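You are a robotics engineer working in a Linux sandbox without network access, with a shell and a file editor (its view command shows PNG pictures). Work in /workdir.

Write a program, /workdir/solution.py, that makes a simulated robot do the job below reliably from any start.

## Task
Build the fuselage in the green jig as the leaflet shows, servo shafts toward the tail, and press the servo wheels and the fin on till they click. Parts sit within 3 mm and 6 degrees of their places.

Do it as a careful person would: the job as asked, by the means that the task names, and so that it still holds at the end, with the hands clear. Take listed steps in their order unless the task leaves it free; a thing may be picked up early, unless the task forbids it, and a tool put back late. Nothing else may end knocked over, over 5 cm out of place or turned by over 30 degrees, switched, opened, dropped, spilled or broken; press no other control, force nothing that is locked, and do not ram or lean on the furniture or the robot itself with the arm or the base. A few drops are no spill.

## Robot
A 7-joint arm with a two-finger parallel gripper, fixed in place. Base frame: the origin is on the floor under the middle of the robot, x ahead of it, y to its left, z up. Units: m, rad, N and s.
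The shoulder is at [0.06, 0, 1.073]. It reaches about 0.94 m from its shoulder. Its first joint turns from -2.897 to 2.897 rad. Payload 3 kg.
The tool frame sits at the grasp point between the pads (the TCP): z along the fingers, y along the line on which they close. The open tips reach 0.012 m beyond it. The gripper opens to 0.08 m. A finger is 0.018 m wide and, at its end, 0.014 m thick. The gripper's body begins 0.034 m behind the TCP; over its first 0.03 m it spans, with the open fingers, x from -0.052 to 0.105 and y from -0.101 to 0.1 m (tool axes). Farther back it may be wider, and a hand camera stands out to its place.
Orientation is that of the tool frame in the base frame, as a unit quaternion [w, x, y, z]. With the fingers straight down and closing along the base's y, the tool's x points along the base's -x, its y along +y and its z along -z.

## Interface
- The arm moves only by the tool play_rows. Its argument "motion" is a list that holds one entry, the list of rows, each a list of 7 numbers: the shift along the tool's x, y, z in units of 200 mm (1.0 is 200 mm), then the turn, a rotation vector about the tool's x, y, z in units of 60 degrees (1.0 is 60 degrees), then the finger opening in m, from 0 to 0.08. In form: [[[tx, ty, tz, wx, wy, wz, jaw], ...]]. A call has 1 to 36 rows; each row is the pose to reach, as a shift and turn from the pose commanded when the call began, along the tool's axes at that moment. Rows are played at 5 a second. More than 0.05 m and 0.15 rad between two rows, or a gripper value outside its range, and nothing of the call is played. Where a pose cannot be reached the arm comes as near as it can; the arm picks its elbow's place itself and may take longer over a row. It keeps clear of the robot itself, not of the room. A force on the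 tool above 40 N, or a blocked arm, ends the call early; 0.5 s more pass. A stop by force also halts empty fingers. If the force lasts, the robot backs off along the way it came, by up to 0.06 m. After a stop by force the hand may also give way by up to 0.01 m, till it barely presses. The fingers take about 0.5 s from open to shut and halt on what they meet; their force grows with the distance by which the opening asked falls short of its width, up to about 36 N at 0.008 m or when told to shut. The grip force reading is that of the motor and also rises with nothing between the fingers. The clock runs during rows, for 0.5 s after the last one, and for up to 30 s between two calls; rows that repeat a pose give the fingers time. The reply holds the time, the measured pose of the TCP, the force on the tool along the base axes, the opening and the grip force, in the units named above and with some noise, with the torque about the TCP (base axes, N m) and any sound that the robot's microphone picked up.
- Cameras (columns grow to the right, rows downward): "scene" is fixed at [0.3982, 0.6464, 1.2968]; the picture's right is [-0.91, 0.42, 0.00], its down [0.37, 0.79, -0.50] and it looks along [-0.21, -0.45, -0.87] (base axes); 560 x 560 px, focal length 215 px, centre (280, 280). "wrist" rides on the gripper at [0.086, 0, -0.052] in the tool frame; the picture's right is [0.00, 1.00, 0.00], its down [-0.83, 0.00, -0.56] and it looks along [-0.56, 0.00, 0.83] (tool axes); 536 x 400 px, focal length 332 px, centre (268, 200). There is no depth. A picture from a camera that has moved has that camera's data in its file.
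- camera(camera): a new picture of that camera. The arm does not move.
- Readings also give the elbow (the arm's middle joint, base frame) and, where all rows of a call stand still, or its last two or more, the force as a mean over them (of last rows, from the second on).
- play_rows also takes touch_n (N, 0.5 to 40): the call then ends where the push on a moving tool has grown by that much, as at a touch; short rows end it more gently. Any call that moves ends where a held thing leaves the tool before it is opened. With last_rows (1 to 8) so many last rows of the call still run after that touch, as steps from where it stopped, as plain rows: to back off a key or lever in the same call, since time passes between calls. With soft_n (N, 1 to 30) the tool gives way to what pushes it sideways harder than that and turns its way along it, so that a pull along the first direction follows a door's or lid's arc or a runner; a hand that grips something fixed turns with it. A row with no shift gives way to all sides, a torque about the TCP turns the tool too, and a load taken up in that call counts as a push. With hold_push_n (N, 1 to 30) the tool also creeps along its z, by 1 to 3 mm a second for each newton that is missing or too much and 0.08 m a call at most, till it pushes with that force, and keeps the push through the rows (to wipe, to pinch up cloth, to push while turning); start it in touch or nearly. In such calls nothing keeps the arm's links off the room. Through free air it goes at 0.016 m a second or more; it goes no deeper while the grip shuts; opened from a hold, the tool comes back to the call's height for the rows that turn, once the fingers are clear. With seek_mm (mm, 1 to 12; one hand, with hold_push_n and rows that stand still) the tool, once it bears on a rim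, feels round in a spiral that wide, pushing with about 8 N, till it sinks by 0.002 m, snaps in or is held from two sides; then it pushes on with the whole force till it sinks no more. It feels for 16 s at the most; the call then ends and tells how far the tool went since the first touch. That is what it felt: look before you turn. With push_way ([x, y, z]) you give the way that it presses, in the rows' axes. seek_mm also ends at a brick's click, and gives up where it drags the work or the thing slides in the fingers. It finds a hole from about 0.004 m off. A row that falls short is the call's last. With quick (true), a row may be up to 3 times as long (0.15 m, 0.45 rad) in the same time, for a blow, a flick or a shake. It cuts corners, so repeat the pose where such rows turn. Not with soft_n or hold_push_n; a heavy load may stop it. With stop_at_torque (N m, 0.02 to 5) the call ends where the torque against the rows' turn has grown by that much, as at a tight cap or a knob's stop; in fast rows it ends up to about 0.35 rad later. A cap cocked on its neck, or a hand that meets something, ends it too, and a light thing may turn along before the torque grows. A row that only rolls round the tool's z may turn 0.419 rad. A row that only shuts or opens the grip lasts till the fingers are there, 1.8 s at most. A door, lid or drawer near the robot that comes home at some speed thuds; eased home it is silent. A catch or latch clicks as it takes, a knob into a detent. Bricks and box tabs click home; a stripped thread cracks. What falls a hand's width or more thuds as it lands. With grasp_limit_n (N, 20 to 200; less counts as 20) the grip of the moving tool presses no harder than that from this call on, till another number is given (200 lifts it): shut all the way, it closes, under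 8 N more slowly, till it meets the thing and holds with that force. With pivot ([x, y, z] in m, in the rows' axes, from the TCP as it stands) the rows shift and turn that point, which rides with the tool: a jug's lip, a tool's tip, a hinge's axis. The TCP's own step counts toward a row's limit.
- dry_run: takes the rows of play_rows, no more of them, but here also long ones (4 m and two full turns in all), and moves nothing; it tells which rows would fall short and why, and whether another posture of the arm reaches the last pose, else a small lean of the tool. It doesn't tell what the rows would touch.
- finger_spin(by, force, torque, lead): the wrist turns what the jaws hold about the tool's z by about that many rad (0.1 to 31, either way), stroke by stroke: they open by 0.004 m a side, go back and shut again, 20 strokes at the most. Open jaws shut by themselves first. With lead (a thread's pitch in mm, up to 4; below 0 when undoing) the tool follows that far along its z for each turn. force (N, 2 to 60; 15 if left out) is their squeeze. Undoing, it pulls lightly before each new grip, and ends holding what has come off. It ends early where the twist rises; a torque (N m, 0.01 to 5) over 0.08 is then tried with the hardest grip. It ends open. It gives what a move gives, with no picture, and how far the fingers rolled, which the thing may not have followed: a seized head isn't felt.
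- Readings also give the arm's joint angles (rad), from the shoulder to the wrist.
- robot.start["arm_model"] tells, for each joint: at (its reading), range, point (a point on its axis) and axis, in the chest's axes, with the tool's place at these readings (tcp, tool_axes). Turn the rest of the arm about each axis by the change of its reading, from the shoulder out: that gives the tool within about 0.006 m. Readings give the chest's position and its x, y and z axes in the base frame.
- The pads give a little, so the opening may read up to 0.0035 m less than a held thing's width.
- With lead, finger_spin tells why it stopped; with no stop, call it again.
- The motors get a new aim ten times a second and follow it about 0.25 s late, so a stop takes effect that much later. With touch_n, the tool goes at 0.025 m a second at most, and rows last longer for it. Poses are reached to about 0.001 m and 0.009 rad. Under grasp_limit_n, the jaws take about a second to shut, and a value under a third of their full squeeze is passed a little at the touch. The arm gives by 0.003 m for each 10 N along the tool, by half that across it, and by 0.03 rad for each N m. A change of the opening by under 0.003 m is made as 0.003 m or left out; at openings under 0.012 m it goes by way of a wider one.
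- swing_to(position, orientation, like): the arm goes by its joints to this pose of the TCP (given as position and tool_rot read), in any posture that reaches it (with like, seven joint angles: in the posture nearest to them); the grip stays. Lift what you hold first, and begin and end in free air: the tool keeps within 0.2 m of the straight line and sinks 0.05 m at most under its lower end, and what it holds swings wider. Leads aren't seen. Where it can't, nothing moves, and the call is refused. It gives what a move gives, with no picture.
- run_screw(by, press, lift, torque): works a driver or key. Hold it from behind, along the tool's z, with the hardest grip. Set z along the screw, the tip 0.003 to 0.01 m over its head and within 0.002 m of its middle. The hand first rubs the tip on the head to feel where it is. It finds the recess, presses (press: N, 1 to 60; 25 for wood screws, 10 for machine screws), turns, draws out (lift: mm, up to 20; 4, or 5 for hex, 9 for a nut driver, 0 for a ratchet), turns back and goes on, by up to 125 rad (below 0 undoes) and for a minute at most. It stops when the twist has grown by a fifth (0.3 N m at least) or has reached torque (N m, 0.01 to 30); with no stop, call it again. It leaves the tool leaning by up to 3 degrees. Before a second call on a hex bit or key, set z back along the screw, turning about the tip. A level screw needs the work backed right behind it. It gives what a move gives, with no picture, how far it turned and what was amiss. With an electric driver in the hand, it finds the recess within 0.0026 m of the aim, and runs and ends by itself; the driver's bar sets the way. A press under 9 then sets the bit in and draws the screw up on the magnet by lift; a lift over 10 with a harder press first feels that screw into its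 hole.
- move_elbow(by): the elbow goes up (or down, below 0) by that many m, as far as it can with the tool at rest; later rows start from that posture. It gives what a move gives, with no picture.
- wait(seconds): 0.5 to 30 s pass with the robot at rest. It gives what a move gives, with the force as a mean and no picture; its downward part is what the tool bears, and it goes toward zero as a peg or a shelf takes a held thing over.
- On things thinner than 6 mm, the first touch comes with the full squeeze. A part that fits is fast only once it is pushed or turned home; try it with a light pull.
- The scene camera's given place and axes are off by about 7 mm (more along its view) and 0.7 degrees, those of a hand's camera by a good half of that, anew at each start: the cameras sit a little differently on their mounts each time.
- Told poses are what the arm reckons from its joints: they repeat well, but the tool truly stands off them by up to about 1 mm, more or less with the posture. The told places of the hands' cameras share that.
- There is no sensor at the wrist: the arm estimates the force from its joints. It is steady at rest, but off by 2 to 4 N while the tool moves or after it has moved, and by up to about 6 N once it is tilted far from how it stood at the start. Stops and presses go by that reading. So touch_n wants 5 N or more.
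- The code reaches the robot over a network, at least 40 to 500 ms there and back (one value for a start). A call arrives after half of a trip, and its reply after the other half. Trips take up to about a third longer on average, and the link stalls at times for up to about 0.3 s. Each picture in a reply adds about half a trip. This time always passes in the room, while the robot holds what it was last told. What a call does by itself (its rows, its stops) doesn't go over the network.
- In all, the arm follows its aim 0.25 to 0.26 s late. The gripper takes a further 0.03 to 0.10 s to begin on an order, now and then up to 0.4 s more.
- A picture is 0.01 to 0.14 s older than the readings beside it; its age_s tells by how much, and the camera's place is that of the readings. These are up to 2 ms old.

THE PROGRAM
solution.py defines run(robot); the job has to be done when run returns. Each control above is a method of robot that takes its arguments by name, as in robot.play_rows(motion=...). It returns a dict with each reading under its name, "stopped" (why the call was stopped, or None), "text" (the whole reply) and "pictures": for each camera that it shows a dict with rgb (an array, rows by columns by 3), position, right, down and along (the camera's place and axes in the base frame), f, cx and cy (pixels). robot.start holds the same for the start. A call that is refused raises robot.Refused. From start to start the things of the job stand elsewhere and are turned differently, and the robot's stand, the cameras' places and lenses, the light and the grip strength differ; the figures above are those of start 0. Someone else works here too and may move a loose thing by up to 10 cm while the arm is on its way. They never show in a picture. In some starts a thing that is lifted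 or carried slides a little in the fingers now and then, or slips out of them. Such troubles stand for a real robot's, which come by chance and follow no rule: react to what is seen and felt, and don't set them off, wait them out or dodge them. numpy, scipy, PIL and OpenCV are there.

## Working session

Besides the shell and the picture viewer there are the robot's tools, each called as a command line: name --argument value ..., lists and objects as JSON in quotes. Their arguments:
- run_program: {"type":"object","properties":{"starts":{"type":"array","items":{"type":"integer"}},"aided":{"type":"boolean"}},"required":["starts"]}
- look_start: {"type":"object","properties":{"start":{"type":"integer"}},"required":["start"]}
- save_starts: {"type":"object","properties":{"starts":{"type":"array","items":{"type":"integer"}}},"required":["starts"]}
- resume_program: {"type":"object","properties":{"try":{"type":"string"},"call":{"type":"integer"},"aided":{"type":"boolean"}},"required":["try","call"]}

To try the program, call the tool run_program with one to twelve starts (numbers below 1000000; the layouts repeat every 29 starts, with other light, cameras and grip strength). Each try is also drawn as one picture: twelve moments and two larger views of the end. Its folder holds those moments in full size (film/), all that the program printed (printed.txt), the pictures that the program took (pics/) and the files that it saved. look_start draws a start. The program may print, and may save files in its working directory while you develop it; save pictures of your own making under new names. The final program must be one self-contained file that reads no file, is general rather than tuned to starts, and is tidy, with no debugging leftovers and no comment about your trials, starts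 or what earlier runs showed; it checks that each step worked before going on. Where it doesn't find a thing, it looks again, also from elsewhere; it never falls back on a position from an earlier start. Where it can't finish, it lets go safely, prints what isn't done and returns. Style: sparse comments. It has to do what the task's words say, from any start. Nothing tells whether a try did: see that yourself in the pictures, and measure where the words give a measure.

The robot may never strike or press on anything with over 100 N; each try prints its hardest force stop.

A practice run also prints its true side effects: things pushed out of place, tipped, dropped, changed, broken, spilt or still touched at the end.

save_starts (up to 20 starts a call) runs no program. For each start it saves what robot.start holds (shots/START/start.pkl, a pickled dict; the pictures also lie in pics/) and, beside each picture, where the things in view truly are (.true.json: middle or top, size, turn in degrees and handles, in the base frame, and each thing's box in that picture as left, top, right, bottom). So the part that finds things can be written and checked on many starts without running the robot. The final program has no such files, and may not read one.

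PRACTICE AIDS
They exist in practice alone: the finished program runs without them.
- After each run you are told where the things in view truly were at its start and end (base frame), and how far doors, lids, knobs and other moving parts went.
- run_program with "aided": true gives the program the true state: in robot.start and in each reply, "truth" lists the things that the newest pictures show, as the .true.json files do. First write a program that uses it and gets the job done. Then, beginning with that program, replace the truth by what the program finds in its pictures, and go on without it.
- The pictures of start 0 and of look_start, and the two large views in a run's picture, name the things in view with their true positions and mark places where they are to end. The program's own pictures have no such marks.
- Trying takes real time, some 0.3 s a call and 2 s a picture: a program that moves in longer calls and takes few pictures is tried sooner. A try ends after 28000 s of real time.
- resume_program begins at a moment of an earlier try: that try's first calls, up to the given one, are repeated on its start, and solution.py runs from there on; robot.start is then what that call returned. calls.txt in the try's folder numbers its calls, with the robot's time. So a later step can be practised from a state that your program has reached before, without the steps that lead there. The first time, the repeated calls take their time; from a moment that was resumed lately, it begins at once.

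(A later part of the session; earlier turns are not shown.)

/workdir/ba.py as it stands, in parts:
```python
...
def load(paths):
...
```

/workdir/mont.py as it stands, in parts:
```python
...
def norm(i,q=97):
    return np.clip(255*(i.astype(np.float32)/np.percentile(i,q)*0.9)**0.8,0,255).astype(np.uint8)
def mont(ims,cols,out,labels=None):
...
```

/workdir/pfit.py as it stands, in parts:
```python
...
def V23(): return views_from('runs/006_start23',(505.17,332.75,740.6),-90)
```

```bash
cd /workdir; cat src/e_arm.py; cat pfit.py; cat mont.py; cat tmp/m2.py; ls runs runs/*
```

```text
# ---------------------------------------------------------------- the arm

class Trouble(Exception):
    """A step did not work; the caller looks again and retries."""


class Kinematics:
    """The arm's joints, for choosing poses that it reaches with ease."""

    def __init__(self, start):
        model = start['arm_model']
        chest = pose(np.array(start['chest position']) * 1000, np.array(start['chest axes']).T)
        self.rest = np.array(model['at'])
        self.limits = np.array(model['range']).T
        self.point = apply(chest, np.array(model['point']) * 1000)
        self.axis = unit(np.array(model['axis']) @ chest[:3, :3].T)
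        self.tool = chest @ pose(np.array(model['tcp']) * 1000, np.array(model['tool_axes']).T)

    def forward(self, q):
        """Tool poses and Jacobians (m, rad) for rows of joint angles."""
        R, p = np.tile(np.eye(3), (len(q), 1, 1)), np.zeros((len(q), 3))
        axes, points = [], []
        for axis, point, angle in zip(self.axis, self.point, (q - self.rest).T):
            axes.append(R @ axis)
            points.append(R @ point + p)
            R = R @ Rotation.from_rotvec(angle[:, None] * axis).as_matrix()
            p = points[-1] - R @ point
        T = np.tile(np.eye(4), (len(q), 1, 1))
        T[:, :3, :3], T[:, :3, 3] = R @ self.tool[:3, :3], R @ self.tool[:3, 3] + p
        axes, levers = np.stack(axes, 1), T[:, None, :3, 3] - np.stack(points, 1)
        return T, np.concatenate([np.cross(axes, levers / 1000), axes], 2).transpose(0, 2, 1)

    def solve(self, goals):
        """Elbow-up joint angles for each pose, and how strained they are (inf: out of reach)."""
        goals = np.array(goals)
        wrist = goals[:, :3, 3] - 200 * goals[:, :3, 2] - self.point[0]
        q = np.tile([0, 0.3, 0, 1.9, 0, 0.9, 0], (len(goals), 1))
        q[:, 0] = np.arctan2(wrist[:, 1], wrist[:, 0])
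        middle = self.limits[:, 6].mean()
        roll = q[:, 0] - np.arctan2(-goals[:, 0, 1], goals[:, 1, 1])
        q[:, 6] = (roll - middle + math.pi) % (2 * math.pi) - math.pi + middle
        for step in range(24):
            T, J = self.forward(q)
            twist = Rotation.from_matrix(goals[:, :3, :3] @ T[:, :3, :3].transpose(0, 2, 1)).as_rotvec()
            error = np.c_[(goals[:, :3, 3] - T[:, :3, 3]) / 1000, twist]
            inverse = J.transpose(0, 2, 1) @ np.linalg.inv(J @ J.transpose(0, 2, 1) + 3e-4 * np.eye(6))
            ease = -q * np.array([0, 0, 0.5, 0, 0.15, 0, 0]) * (step < 18)
            change = ease + (inverse @ (error[..., None] - J @ ease[..., None]))[..., 0]
            q += change / np.maximum(1, np.abs(change).max(1, keepdims=True) / 0.5)
            q[:, 3] = np.maximum(q[:, 3], 0.55)
        room = np.minimum(q - self.limits[0], self.limits[1] - q).min(1)
        strain = (4 * np.maximum(0.3 - room, 0) + 2 * np.maximum(1.0 - q[:, 3], 0)
                  + 2 * np.maximum(0.3 - q[:, 5], 0) + 0.5 * np.maximum(np.abs(q[:, 4]) - 0.7, 0))
        reached = (np.abs(error[:, :3]).max(1) < 0.001) & (np.abs(twist).max(1) < 0.004) & (room > 0.05)
        return q, np.where(reached, strain, np.inf)


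class Arm:
    """The robot's controls, in mm and with poses in the base frame."""

    def __init__(self, robot):
        self.robot = robot
        self.kinematics = Kinematics(robot.start)
        self.read(robot.start)
        self.jaw = self.width

    def read(self, reply):
        w, x, y, z = reply['tool_rot']
        self.pose = pose(np.array(reply['position']) * 1000, Rotation.from_quat([x, y, z, w]).as_matrix())
        self.joints = np.array(reply['joint angles'])
        self.force = np.array(reply['wrist_force'])
        self.width = reply['width'] * 1000
        self.stopped = reply['stopped']
        self.text = reply['text']

    def rows(self, poses):
        steps = [difference(self.pose, T) for T in poses]
        return [[*map(float, s[:3] / 200), *map(float, s[3:] / (60 * DEG)), self.jaw / 1000] for s in steps]

    def play(self, poses, **options):
        self.read(self.robot.play_rows(motion=[self.rows(poses)], **options))

    def reaches(self, poses):
        picks = np.unique(np.linspace(0, len(poses) - 1, 30).round().astype(int))
        try:
            return 'would fall short' not in self.robot.dry_run(motion=[self.rows([poses[i] for i in picks])])['text']
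        except self.robot.Refused:
            return False

    def follow(self, path, pace=40, **options):
        """Moves through the poses, with up to pace mm a row. Tells whether nothing stopped it."""
        path = list(path)
        while path:
            rows, here = [], self.pose
            while path and len(rows) < 34 and apart(self.pose, here)[1] < 140:
                step = difference(here, path[0])
                n = math.ceil(max(np.linalg.norm(step[:3]) / pace, np.linalg.norm(step[3:]) / min(0.13, pace / 200), 1e-6))
                here = nudged(here, step / n)
                rows.append(here)
                if n == 1:
                    path.pop(0)
            self.play(rows + rows[-1:] * (not options), **options)
            if self.stopped:
                return False
        return True

    def set_jaw(self, mm, **options):
        self.jaw = float(np.clip(mm, 0, 80))
        self.play([self.pose] * 3, **options)

    def rest(self, seconds=0.5):
        self.read(self.robot.wait(seconds=seconds))

    def swing(self, goal, joints):
        x, y, z, w = map(float, Rotation.from_matrix(goal[:3, :3]).as_quat())
        self.read(self.robot.swing_to(position=list(map(float, goal[:3, 3] / 1000)), orientation=[w, x, y, z],
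                                      like=list(map(float, joints))))

    def picture(self, camera='wrist'):
        return self.robot.camera(camera=camera)['pictures'][camera]


def camera_pose(picture):
    axes = np.array([picture['right'], picture['down'], picture['along']]).T
    return pose(np.array(picture['position']) * 1000, Rotation.from_matrix(axes).as_matrix())


# ---------------------------------------------------------------- the hand

DOWN = pose(axes=np.diag([-1.0, 1.0, -1.0]))
TIP = 12.0


def finger(sign):
    pad = rect(0, 14, -9, 10.5)
    shank = [(9, -9), (14, -9), (26, -25), (26, -37), (13, -37), (13, -20)]
    return Shape([Prism('hand', 'x', -9.5, 9.5, np.multiply(pad, (sign, 1))),
                  Prism('hand', 'x', -10.5, 10.5, np.multiply(shank, (sign, 1)))], 8)


FINGERS = {sign: finger(sign) for sign in (-1, 1)}


def hand_boxes(jaw):
    """The hand as rows of (x0, x1, y0, y1, z of the front face) in the tool frame."""
    h = jaw / 2
    fingers = [(-9, 9, h, h + 14, TIP), (-10, 10, h + 6, h + 20, -9), (-10.5, 10.5, h + 10, h + 26, -17)]
    return np.array(fingers + [(a, b, -d, -c, z) for a, b, c, d, z in fingers] + [
        (-24, 24, -102, 102, -35), (-33, 33, -103, 103, -70), (-53, 0, -19, 19, -43),
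        (72, 100, -17, 17, -44), (0, 111, -17, 17, -57), (-50, 50, -100, 100, -105), (-95, 95, -95, 95, -135)])


def gap_to_hand(points, boxes):
    """Least distance of points, given in the tool frame, from the hand and all that is behind it."""
    if not len(points):
        return np.inf
    x, y, z = (points[:, k, None] for k in range(3))
    dx = np.maximum(boxes[:, 0] - x, x - boxes[:, 1])
    dy = np.maximum(boxes[:, 2] - y, y - boxes[:, 3])
    return np.maximum(np.maximum(dx, dy), np.maximum(z - boxes[:, 4], -280 - z)).min()


def hand_corners(boxes):
    return np.array([(x, y, b[4]) for b in boxes for x in b[:2] for y in b[2:4]])
# parametric model fit on calibrated survey pictures
import sys,pickle
for f in ('a_geometry','c_edges'): exec(open(f'/workdir/src/{f}.py').read())
from mont import mont,norm
def views_from(path,O,yaw):
    V=pickle.load(open(path+'/cams.pkl','rb')); J=pose(O)@turn(EZ,yaw); out=[]
    for v in V:
        w=View(v,inv(J)@pose(v['p']*1000,v['R']),[(Shape([box('x',-95,-33,22,70,60,75),box('x',33,95,22,70,60,75)],10),np.eye(4))]); out.append(w)
    return out
def draw(view,bodies,s=3,crop=None,others=(),col=(0,255,0)):
    im=cv2.resize(norm(view.rgb[...,::-1]),None,fx=s,fy=s,interpolation=cv2.INTER_CUBIC); allp=[]
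    for k,(sh,T) in enumerate(bodies):
        t=Trace(view,sh,T,[b for j,b in enumerate(bodies) if j!=k]+list(others),most=5000)
        for p,a,r in zip(t.pixels,t.along,t.rim):
            q=(p+.5)*s-.5; allp.append(q)
            cv2.line(im,tuple(((q-a*1.6)*16).astype(int)),tuple(((q+a*1.6)*16).astype(int)),col if r else (0,255,255),1,cv2.LINE_AA,4)
    if crop and allp:
        c=(np.min(allp,0)+np.max(allp,0))/2; w,h=(crop,crop) if np.isscalar(crop) else crop
        x=int(np.clip(c[0]-w/2,0,max(im.shape[1]-w,0))); y=int(np.clip(c[1]-h/2,0,max(im.shape[0]-h,0))); im=im[y:y+h,x:x+w]
    return im
def pfit(make,P,inst,others=(),free_pose=True,reaches=(5,4,3,2.5,2,2),fixed=(),gap=1.5,cams=False):
    # make(**P)->prisms ; inst: list of [T,views,prior]
    names=[k for k in P if k not in fixed]; P=dict(P); P0=dict(P); n=len(names)
    for reach in reaches:
        sh=Shape(make(**P),gap)
        E0=np.vstack([p.edges() for p in sh.prisms]); D=[]
        for k in names:
            E=np.vstack([p.edges() for p in make(**{**P,k:P[k]+0.01})]); d=(E-E0)[sh.edge]/0.01
            D.append(d[:,0]+sh.part_way[:,None]*(d[:,1]-d[:,0]))
        D=np.array(D).reshape(n,len(sh.edge),3); N=n+6*len(inst); H=np.zeros((N,N)); g=np.zeros(N); sc=[]
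        for i,(T,views,prior) in enumerate(inst):
            for v in views:
                t=Trace(v,sh,T,others,most=3000)
                if len(t)<4: continue
                t.search(reach); gp,w=t.match(T,reach/3); Jp=t.jacobian(T); J=np.zeros((len(t),N))
                J[:,:n]=np.einsum('knj,nj->nk',D[:,t.index],Jp[:,:3]); J[:,n+6*i:n+6*i+6]=Jp
                H+=J.T*w@J; g+=J.T*w@gp; sc.append(t.fit.mean())
            H[n+6*i:n+6*i+6,n+6*i:n+6*i+6]+=prior
        H[:n,:n]+=np.eye(n)*0.3; g[:n]+=0.3*np.array([P0[k]-P[k] for k in names])
        x=np.linalg.solve(H,g*1.2)
        for k,d in zip(names,x): P[k]+=d
        for i in range(len(inst)): inst[i][0]=nudged(inst[i][0],x[n+6*i:n+6*i+6])
    sd=np.sqrt(np.diag(np.linalg.inv(H)))
    print(' '.join('%s=%.2f%s'%(k,P[k],'?' if s>0.4 else '') for k,s in zip(names,sd)),'| score %.2f'%np.mean(sc))
    for T,_,_ in inst: print('   at',T[:3,3].round(2),Rotation.from_matrix(T[:3,:3]).as_euler('ZYX',degrees=True).round(2))
    return Shape(make(**P),gap),P
import inspect
def defaults(f): return {k:v.default for k,v in inspect.signature(f).parameters.items()}
def V23(): return views_from('runs/006_start23',(505.17,332.75,740.6),-90)
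import sys,cv2,glob,numpy as np
def norm(i,q=97):
    return np.clip(255*(i.astype(np.float32)/np.percentile(i,q)*0.9)**0.8,0,255).astype(np.uint8)
def mont(ims,cols,out,labels=None):
    h=max(i.shape[0] for i in ims); w=max(i.shape[1] for i in ims)
    rows=(len(ims)+cols-1)//cols
    M=np.zeros((rows*h,cols*w,3),np.uint8)
    for k,i in enumerate(ims):
        y,x=k//cols*h,k%cols*w
        M[y:y+i.shape[0],x:x+i.shape[1]]=i
        if labels is not None: cv2.putText(M,str(labels[k]),(x+3,y+16),0,0.55,(0,255,255),1,cv2.LINE_AA)
    cv2.imwrite(out,M)
if __name__=='__main__':
    d=sys.argv[1]; f=sorted(glob.glob(d+'/pics/*wrist.png'),key=lambda s:int(s.split('/')[-1].split('_')[0]))[1:]
    idx=eval(sys.argv[2]); cols=int(sys.argv[3]); sc=float(sys.argv[4]) if len(sys.argv)>4 else 1
    ims=[cv2.resize(norm(cv2.imread(f[i])),None,fx=sc,fy=sc,interpolation=cv2.INTER_CUBIC if sc>1 else cv2.INTER_AREA) for i in idx]
    mont(ims,cols,sys.argv[5] if len(sys.argv)>5 else 'tmp/a.png',list(idx))
import cv2,numpy as np,json,pickle,collections
D=collections.defaultdict(list)
for i in range(29):
    t=json.load(open(f'shots/{i}/pics/000_scene.true.json'))['things']
    tw=json.load(open(f'shots/{i}/pics/000_wrist.true.json'))['things']
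    for x in tw:
        if x['name'] not in [y['name'] for y in t]: t.append(x)
    F=[x for x in t if x['name'] in('forked former','firewall','low former','window former')]
    c=np.mean([x['centre'][:2] for x in F],0)
    y0=F[0]['yaw']-90
    yaw=np.radians(y0)
    R=np.array([[np.cos(yaw),np.sin(yaw)],[-np.sin(yaw),np.cos(yaw)]])
    for x in t:
        p=R@(np.array(x['centre'][:2])-c)
        D[x['name']].append('%d:(%d,%d,%d y%d t%d)'%(i,round(p[0]*1000),round(p[1]*1000),round(x['centre'][2]*1000-740),(x['yaw']-y0+180)%360-180,x['tilt']))
for k,v in D.items():
    s=collections.Counter(x.split(':')[1] for x in v)
    if 'former' in k or 'dowel' in k or 'firew' in k: print(k,dict(s))
    else: print(k,' '.join(v))
    print()
runs:
002_start1
004_start18
005_start23
006_start23
007_start23

runs/002_start1:
pics

runs/004_start18:
calls.txt
film
film.png
pics
printed.txt
solution.py

runs/005_start23:
calls.txt
film
film.png
pics
printed.txt
solution.py

runs/006_start23:
calls.txt
cams.pkl
film
film.png
log.pkl
pics
printed.txt
solution.py

runs/007_start23:
calls.txt
film
film.png
log.pkl
pics
printed.txt
solution.py
```

```bash
cd /workdir; cat runs/006_start23/printed.txt | head -60; cat runs/006_start23/solution.py; cat shots/0/pics/000_scene.true.json | head -c 2500; ls shots/0 shots/0/pics; python3 -c "
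import pickle
s=pickle.load(open('shots/0/start.pkl','rb'))
print(s.keys()); print(s['text']); print(s['arm_model'])"
```

```text
short 0.07 -0.258 0.04 0.19 0 50 [0.3026, 0.1948, 0.8752] [0.30332589 0.109      0.87537577]
short 0.257 -0.205 0.02 0.16 0 34 [0.3026, 0.1951, 0.8753] [ 0.40127636 -0.078       0.84022697]
short 0.257 -0.3 0.02 0.19 0 34 [0.3031, -0.0785, 0.8643] [ 0.28950057 -0.078       0.86509748]
short 0.371 0.174 0.01 0.17 0 20 [0.7903, -0.1946, 0.8385] [ 0.79637538 -0.192       0.83814144]
short 0.463 0.203 0.02 0.17 0 20 [0.806, -0.2846, 0.8463] [ 0.82537538 -0.284       0.84814144]
import sys,os
sys.path.insert(0,'/workdir')
from lib0 import *
def run(robot):
    a=Arm(robot)
    O=np.array([0.61,0.179,0.74]); R=Rz(-math.pi/2)
    log=[]
    def shot(x,y,z,d,az,el):
        t=O+R@np.array([x,y,z])
        o=a.look(t,d,math.radians(az),math.radians(el))
        if np.linalg.norm(np.array(o['position'])-a.p)>0.004:
            print('short',x,y,z,d,az,el,o['position'],a.p); a.p=np.array(o['position']); a.R=q2R(o['tool_rot'])
        robot.wait(seconds=0.5)
        c=robot.camera(camera='wrist')
        log.append((o,c))
    for x in (-0.15,0.1,0.4):
        shot(x,-0.15,0,0.38,0,15)
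    for x in (0.35,0.27,0.15,0.05,-0.05,-0.13):
        shot(x,-0.1,0.015,0.19,0,0)
    for x in (-0.13,-0.03,0.07,0.2,0.32):
        shot(x,-0.1,0.015,0.19,0,38)
    for x in (0.32,0.05,-0.05,-0.13):
        shot(x,-0.1,0.015,0.2,80,35)
    for x in (-0.13,-0.03,0.07,0.32):
        shot(x,-0.1,0.015,0.2,-80,35)
    for x in (0.168,0.056,-0.056,-0.168):
        shot(x,0,0.04,0.19,0,55)
    for x in (-0.14,-0.04,0.07):
        shot(x,-0.258,0.04,0.19,0,50)
    for x in (0.257,):
        shot(x,-0.205,0.02,0.16,0,34)
        shot(x,-0.205,0.02,0.16,0,0)
        shot(x,-0.3,0.02,0.19,0,0)
        shot(x,-0.3,0.02,0.19,0,34)
    for y in (-0.25,-0.17,-0.07,0.04):
        shot(0.45,y,0.01,0.17 if y<0 else 0.22,0,0)
        shot(0.45,y,0.01,0.17 if y<0 else 0.22,0,45)
    shot(0.371,0.174,0.01,0.17,0,20)
    shot(0.371,0.174,0.01,0.17,0,50)
    shot(0.463,0.203,0.02,0.17,0,50)
    shot(0.463,0.203,0.02,0.17,0,20)
    shot(0.371,0.174,0.01,0.17,-70,45)
    for y in (0.04,-0.07,-0.17):
        shot(0.45,y,0.02,0.2 if y>0 else 0.16,-90,55)
    shot(0.177,-0.172,0.02,0.15,-50,45)
    shot(0.177,-0.172,0.02,0.15,0,0)
    shot(0.177,-0.172,0.02,0.15,38,45)
    shot(0.09,-0.203,0.03,0.16,0,45)
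    shot(0.09,-0.203,0.03,0.16,0,0)
    shot(-0.08,-0.203,0.03,0.17,0,0)
    shot(-0.08,-0.203,0.03,0.19,0,34)
    pickle.dump(log,open('log.pkl','wb'))
{"time_s": 0.0, "things": [{"name": "forked former", "centre": [0.221, 0.783, 0.781], "size": [0.003, 0.078, 0.075], "yaw": 45.0, "tilt": 0, "foot_top_z": [0.744, 0.819], "box": [368, 426, 419, 446]}, {"name": "firewall", "centre": [0.3, 0.704, 0.772], "size": [0.003, 0.078, 0.055], "yaw": 45.0, "tilt": 0, "foot_top_z": [0.744, 0.799], "box": [316, 405, 355, 422]}, {"name": "low former", "centre": [0.379, 0.625, 0.768], "size": [0.003, 0.078, 0.049], "yaw": 45.0, "tilt": 0, "foot_top_z": [0.744, 0.793], "box": [267, 384, 302, 400]}, {"name": "window former", "centre": [0.459, 0.545, 0.781], "size": [0.003, 0.078, 0.075], "yaw": 45.0, "tilt": 0, "foot_top_z": [0.744, 0.819], "box": [220, 364, 254, 381]}, {"name": "nose hatch", "centre": [0.719, 0.49, 0.754], "size": [0.085, 0.065, 0.028], "yaw": 98.0, "tilt": 0, "foot_top_z": [0.74, 0.768], "box": [98, 378, 138, 433]}, {"name": "wing dowel", "centre": [0.362, 0.323, 0.759], "size": [0.006, 0.1, 0.006], "yaw": 45.0, "tilt": 9, "foot_top_z": [0.756, 0.762], "box": [228, 276, 260, 288]}, {"name": "wing dowel", "centre": [0.391, 0.351, 0.759], "size": [0.006, 0.1, 0.006], "yaw": 45.0, "tilt": 9, "foot_top_z": [0.756, 0.762], "box": [221, 288, 254, 300]}, {"name": "fuselage side", "centre": [0.1, 0.475, 0.779], "size": [0.292, 0.003, 0.066], "yaw": -45.0, "tilt": 0, "foot_top_z": [0.746, 0.812], "box": [300, 270, 411, 309]}, {"name": "fuselage side", "centre": [0.132, 0.507, 0.779], "size": [0.292, 0.003, 0.066], "yaw": -45.0, "tilt": 0, "foot_top_z": [0.746, 0.812], "box": [296, 283, 410, 324]}, {"name": "tail boom", "centre": [0.15, 0.644, 0.77], "size": [0.326, 0.024, 0.03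], "yaw": -52.0, "tilt": 1, "foot_top_z": [0.752, 0.788], "box": [310, 321, 450, 391]}, {"name": "tailplane", "centre": [0.317, 0.277, 0.754], "size": [0.058, 0.172, 0.004], "yaw": 45.0, "tilt": 0, "foot_top_z": [0.752, 0.756], "box": [224, 255, 281, 281]}, {"name": "micro servo", "centre": [0.595, 0.43, 0.756], "size": [0.032, 0.012, 0.032], "yaw": -158.0, "tilt": 0, "foot_top_z": [0.74, 0.772], "box": [161, 346, 176, 360]}, {"name": "micro servo", "centre": [0.467, 0.083, 0.756], "size": [0.032, 0.012, 0.032], "yaw": -54.0, "tilt": 0, "foot_top_z": [0.74, 0.772], "box": [184, 232, 194, 242]}, {"name": "small battery", "centre": [0.393, 0.163, 0.751], "size": [0.062, 0.022, 0.032], "yaw": 133.0, "tilt": 90, "foot_top_z": [0.74, 0.762], "box": [206, 240, 229, 256]}, {"name": "receiver", "centre": [0.506, 0.473, 0.761], "size": [0.026, 0.016,shots/0:
pics
start.pkl

shots/0/pics:
000_scene.json
000_scene.png
000_scene.true.json
000_wrist.json
000_wrist.png
000_wrist.true.json
dict_keys(['stopped', 'text', 'clock', 'position', 'tool_rot', 'wrist_force', 'moment', 'width', 'grasp_force', 'joint angles', 'elbow', 'chest position', 'chest axes', 'pictures', 'arm_model'])
clock: 0.0
position: [-0.0247, 0.3973, 1.0032]
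tool_rot: [0.0, -0.001, 1.0, 0.0]
wrist_force: [0.0, 0.0, 0.0]
moment: [0.0, 0.0, 0.0]
width: 0.08
grasp_force: 0.1
joint angles: [1.103, -0.426, 0.677, 2.608, 0.337, 0.902, 1.522]
elbow: [-0.0191, -0.041, 1.3871]
chest position: [-0.0001, 0.0001, 1.0728]
chest axes: [[1.0, 0.0004, 0.0], [-0.0004, 1.0, 0.0], [0.0, 0.0, 1.0]]
{'at': [1.10305, -0.42621, 0.67789, 2.60787, 0.33702, 0.90164, 1.52123], 'range': [[-2.86234, 2.86234], [-1.72788, 1.72788], [-2.86234, 2.86234], [0.10472, 3.03687], [-2.86234, 2.86234], [-0.57596, 3.12414], [-3.64774, 2.07694]], 'point': [[0.06, 0.0, 0.0], [0.06, 0.0, 0.0], [0.0011, -0.1166, 0.2877], [-0.0187, -0.0411, 0.3143], [-0.0289, 0.3094, 0.1373], [-0.0289, 0.3094, 0.1373], [-0.0246, 0.3974, 0.0303]], 'axis': [[0.0, 0.0, 1.0], [-0.8926, 0.4508, 0.0], [-0.1864, -0.369, 0.9105], [-0.9527, -0.1585, -0.2593], [0.0383, 0.7837, -0.62], [-0.9988, 0.049, 0.0002], [-0.0001, 0.0005, -1.0]], 'slides': [False, False, False, False, False, False, False], 'tcp': [-0.0246, 0.3974, -0.0697], 'tool_axes': [[-1.0, -0.0007, 0.0001], [-0.0007, 1.0, 0.0005], [-0.0001, 0.0005, -1.0]]}
```

View /workdir/runs/006_start23/film.png

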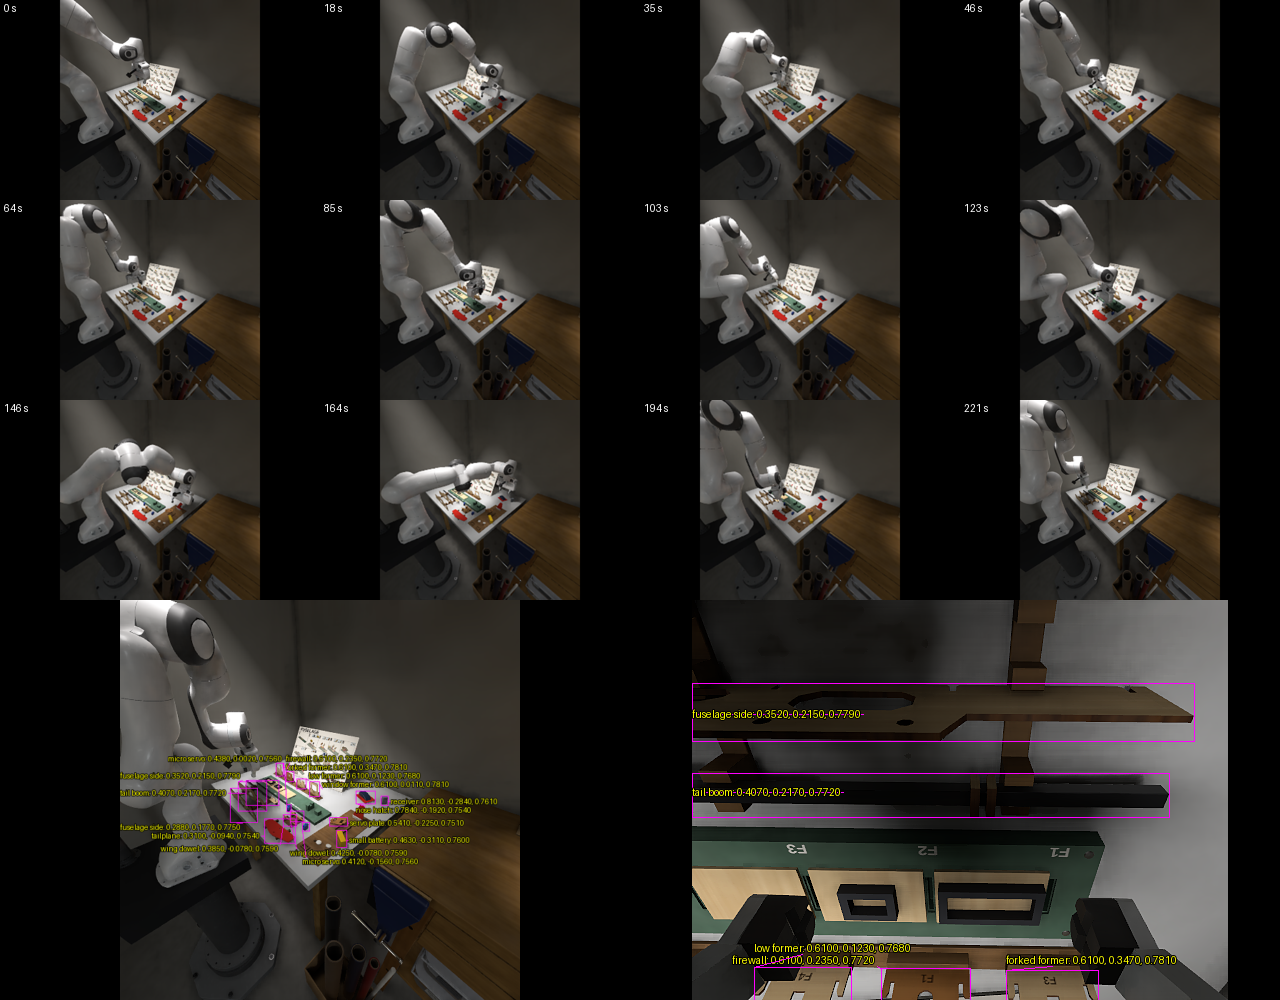

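View /workdir/start0/pics/000_scene.png

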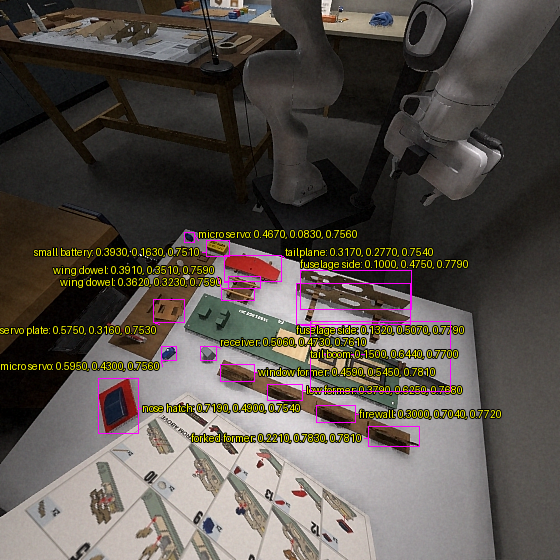

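```bash
cd /workdir; cat > tmp/v1.py <<'E'
import sys; sys.path.insert(0,'/workdir')
import pickle,cv2,numpy as np
from mont import *
ims=[]
for i in range(29):
    s=pickle.load(open(f'shots/{i}/start.pkl','rb'))
    p=s['pictures']['scene']; ims.append(cv2.resize(norm(p['rgb'][...,::-1]),None,fx=.55,fy=.55,interpolation=cv2.INTER_AREA))
    print(i,np.round(p['position'],2),p['f'],s['position'],s['tool_rot'],s['pictures']['wrist']['f'],s['pictures']['wrist']['rgb'].shape,s['chest position'])
mont(ims,6,'tmp/a.png',list(range(29)))
ims=[]
for i in range(29):
    s=pickle.load(open(f'shots/{i}/start.pkl','rb'))
    p=s['pictures']['wrist']; ims.append(cv2.resize(norm(p['rgb'][...,::-1]),None,fx=.55,fy=.55,interpolation=cv2.INTER_AREA))
mont(ims,6,'tmp/b.png',list(range(29)))
E
python3 tmp/v1.py
```

```text
0 [0.4  0.65 1.3 ] 215.3 [-0.0247, 0.3973, 1.0032] [0.0, -0.001, 1.0, 0.0] 331.8 (400, 536, 3) [-0.0001, 0.0001, 1.0728]
1 [ 0.4  -0.49  1.46] 226.9 [0.1923, 0.3369, 1.0599] [0.0, 0.0, 1.0, 0.0] 331.8 (400, 536, 3) [0.0, 0.0, 1.0731]
2 [ 0.22 -0.49  1.46] 287.6 [0.4168, 0.2486, 1.049] [0.001, 0.001, 1.0, 0.001] 331.8 (400, 536, 3) [0.0001, -0.0, 1.073]
3 [0.22 0.65 1.3 ] 239.7 [0.0743, 0.4625, 0.998] [0.0, 0.0, 1.0, 0.0] 331.8 (400, 536, 3) [-0.0, -0.0, 1.073]
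4 [0.4  0.65 1.46] 214.7 [0.0914, 0.4814, 1.03] [0.0, 0.0, 1.0, -0.001] 331.8 (400, 536, 3) [0.0, -0.0001, 1.0729]
5 [ 0.4  -0.49  1.46] 269.9 [0.2292, 0.4481, 1.0079] [0.0, 0.0, 1.0, -0.001] 331.8 (400, 536, 3) [0.0001, -0.0001, 1.0729]
6 [ 0.4  -0.64  1.46] 224.0 [0.3772, 0.4131, 0.9998] [0.0, 0.0, 1.0, 0.0] 331.8 (400, 536, 3) [-0.0, 0.0001, 1.0729]
7 [ 0.4  -0.49  1.46] 289.0 [0.1603, 0.4746, 1.0328] [0.0, 0.0, 1.0, 0.0] 331.8 (400, 536, 3) [-0.0, 0.0, 1.073]
8 [0.22 0.65 1.3 ] 187.7 [0.3714, 0.3121, 1.0687] [0.0, 0.001, 1.0, 0.0] 331.8 (400, 536, 3) [-0.0, 0.0, 1.073]
9 [ 0.05 -0.49  1.3 ] 230.8 [0.3665, -0.1744, 1.0679] [0.0, 0.0, 1.0, 0.0] 331.8 (400, 536, 3) [-0.0001, 0.0001, 1.0729]
10 [ 0.22 -0.64  1.46] 250.4 [0.363, 0.3217, 1.0442] [-0.001, 0.001, 1.0, 0.0] 331.8 (400, 536, 3) [-0.0, 0.0001, 1.0729]
11 [0.05 0.65 1.3 ] 187.7 [0.4289, 0.2265, 1.0226] [-0.001, 0.0, 1.0, 0.0] 331.8 (400, 536, 3) [0.0, -0.0, 1.0731]
12 [0.22 0.5  1.3 ] 187.7 [0.1157, 0.3588, 1.0123] [0.0, 0.0, 1.0, 0.0] 331.8 (400, 536, 3) [0.0001, 0.0001, 1.073]
13 [ 0.22 -0.64  1.3 ] 229.5 [0.4052, 0.2675, 0.9973] [0.001, 0.001, 1.0, 0.001] 331.8 (400, 536, 3) [0.0, -0.0001, 1.073]
14 [ 0.4  -0.64  1.46] 290.8 [0.2879, 0.4066, 1.057] [0.001, -0.004, 1.0, -0.001] 331.8 (400, 536, 3) [0.0001, -0.0002, 1.0728]
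15 [0.4  0.65 1.46] 242.4 [0.5304, -0.1089, 1.0315] [0.0, 0.0, 1.0, 0.0] 331.8 (400, 536, 3) [0.0002, 0.0001, 1.0729]
16 [0.05 0.5  1.46] 221.8 [0.4028, 0.0802, 1.0732] [0.0, 0.0, 1.0, 0.0] 331.8 (400, 536, 3) [0.0, -0.0001, 1.073]
17 [ 0.05 -0.65  1.3 ] 187.7 [0.3113, -0.4448, 1.0836] [0.0, 0.001, 1.0, 0.0] 331.8 (400, 536, 3) [0.0, -0.0, 1.0729]
18 [ 0.06 -0.65  1.46] 237.5 [0.4643, -0.072, 1.0706] [-0.001, 0.0, 1.0, 0.0] 331.8 (400, 536, 3) [-0.0002, 0.0001, 1.0732]
19 [0.22 0.65 1.45] 193.6 [0.5114, 0.0791, 1.0065] [0.0, -0.001, 1.0, 0.0] 331.8 (400, 536, 3) [0.0001, 0.0, 1.0729]
20 [0.22 0.65 1.3 ] 187.7 [0.3641, 0.3843, 1.064] [0.0, 0.0, 1.0, 0.0] 331.8 (400, 536, 3) [-0.0001, -0.0001, 1.0729]
21 [ 0.4  -0.49  1.3 ] 228.9 [0.5461, -0.1067, 1.0841] [-0.001, 0.001, 1.0, 0.0] 331.8 (400, 536, 3) [-0.0001, -0.0, 1.0731]
22 [ 0.22 -0.49  1.46] 221.9 [0.4684, 0.1263, 1.0278] [0.0, 0.0, 1.0, 0.0] 331.8 (400, 536, 3) [-0.0, 0.0001, 1.0731]
23 [ 0.05 -0.65  1.3 ] 270.8 [0.4233, -0.0174, 1.0045] [0.0, 0.0, 1.0, 0.0] 331.8 (400, 536, 3) [0.0001, -0.0, 1.073]
24 [0.4  0.65 1.3 ] 203.7 [0.1782, 0.4443, 1.0396] [0.0, -0.001, 1.0, -0.001] 331.8 (400, 536, 3) [0.0001, 0.0, 1.0731]
25 [0.05 0.65 1.3 ] 199.9 [0.4586, 0.3127, 1.0234] [-0.001, 0.001, 1.0, 0.0] 331.8 (400, 536, 3) [-0.0002, 0.0001, 1.0732]
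26 [ 0.4  -0.64  1.46] 230.0 [0.4219, 0.2812, 1.082] [0.0, 0.0, 1.0, 0.001] 331.8 (400, 536, 3) [-0.0, 0.0002, 1.0731]
27 [ 0.4  -0.49  1.46] 237.3 [0.386, 0.2935, 0.9963] [0.0, 0.0, 1.0, -0.001] 331.8 (400, 536, 3) [0.0001, 0.0001, 1.0731]
28 [0.4  0.65 1.3 ] 193.1 [0.2595, 0.353, 1.0278] [0.0, 0.0, 1.0, 0.0] 331.8 (400, 536, 3) [0.0, -0.0, 1.0731]
```

View /workdir/tmp/a.png

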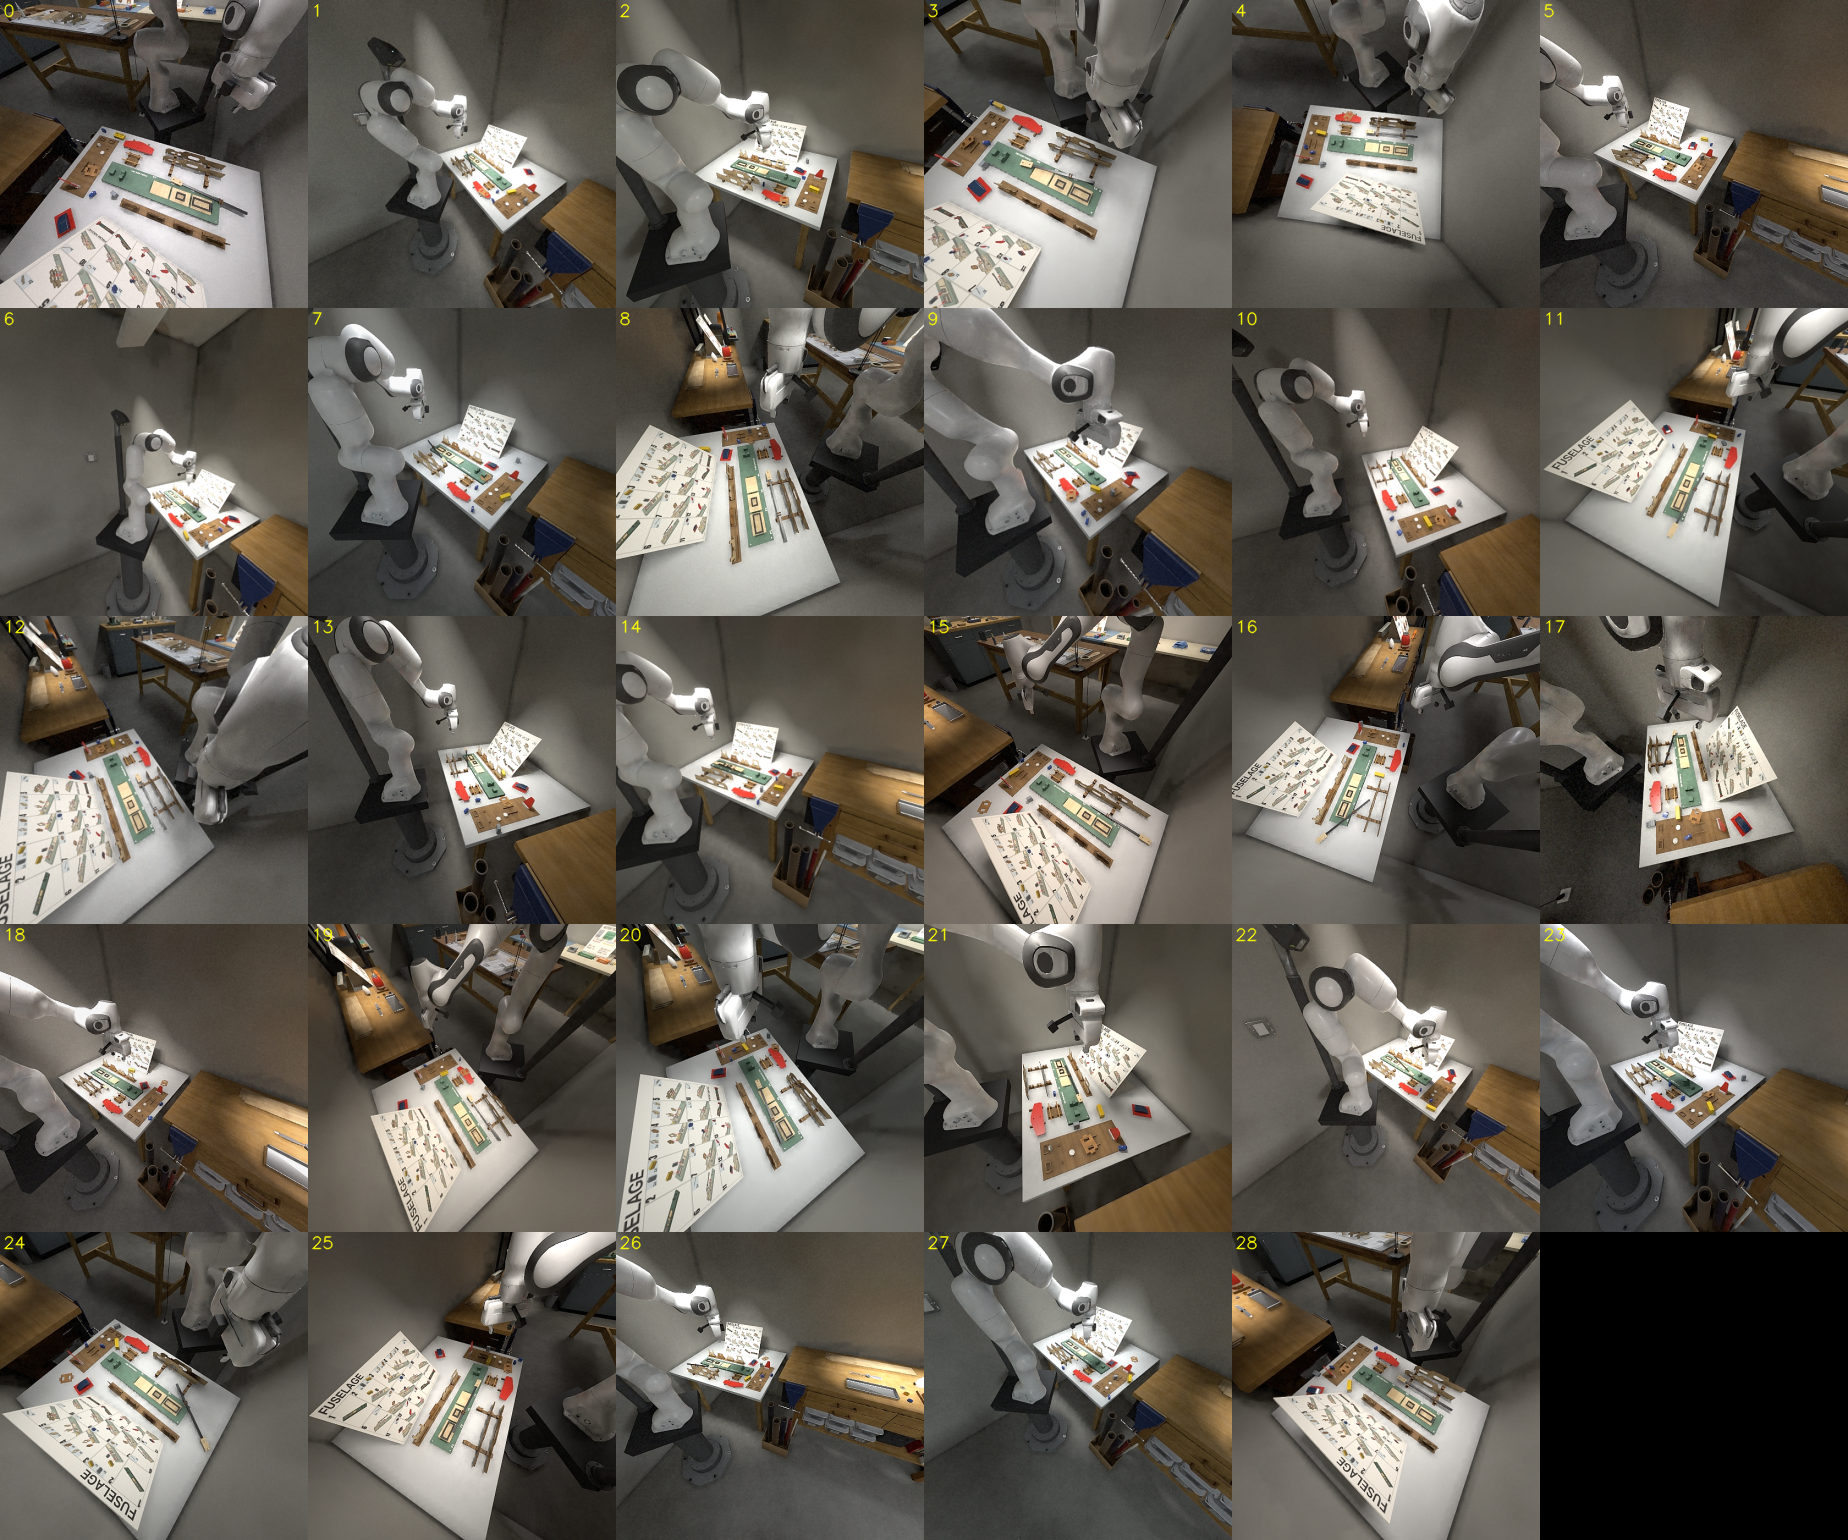

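View /workdir/tmp/b.png

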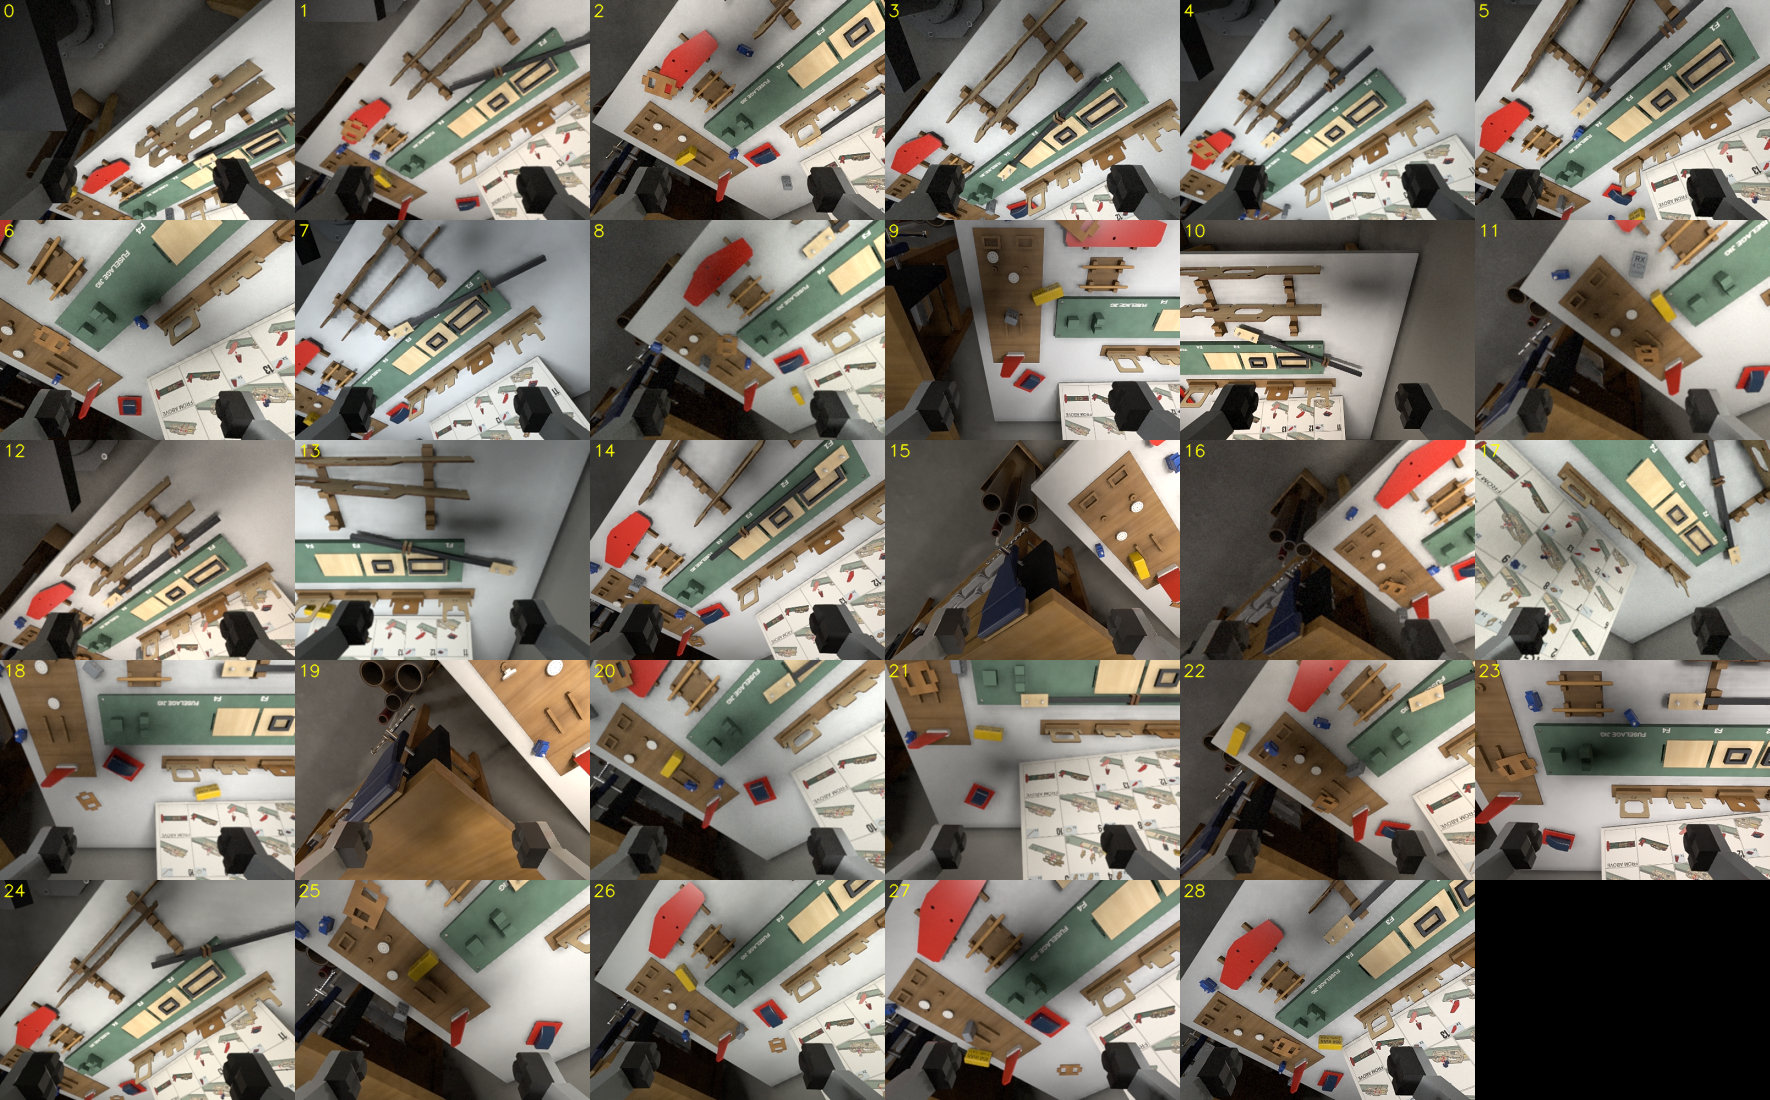

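```bash
cd /workdir; cat > tmp/v2.py <<'E'
import sys; sys.path.insert(0,'/workdir')
import pickle,cv2,numpy as np,glob
from mont import *
from pfit import *
V=V23()
print(len(V))
idx=[19+1,22,23,24,25,26,43,44,45,46,47,50]
ims=[norm(V[i].rgb[...,::-1]) for i in range(21,28)]+[norm(V[i].rgb[...,::-1]) for i in range(38,47)]
mont(ims,4,'tmp/a.png',list(range(21,28))+list(range(38,47)))
E
python3 tmp/v2.py; cat runs/006_start23/pics/$(ls runs/006_start23/pics | grep wrist.json | sed -n 5p); cat runs/006_start23/calls.txt | head -20
```

```text
56
{"position": [0.5095, -0.1699, 0.9455], "right": [0.003, 1.0, -0.002], "down": [1.0, -0.003, 0.0013], "along": [0.0013, -0.002, -1.0], "f": 331.8, "cx": 268.0, "cy": 200.0, "age_s": 0.038}1 3.4 s play_rows
2 4.8 s wait
3 5.1 s camera
4 8.4 s play_rows
5 9.7 s wait
6 10.0 s camera
7 12.8 s play_rows
8 14.1 s wait
9 14.4 s camera
10 16.8 s play_rows
11 18.1 s wait
12 18.5 s camera
13 20.3 s play_rows
14 21.7 s wait
15 22.0 s camera
16 23.9 s play_rows
17 25.3 s wait
18 25.6 s camera
19 27.3 s play_rows
20 28.6 s wait
```

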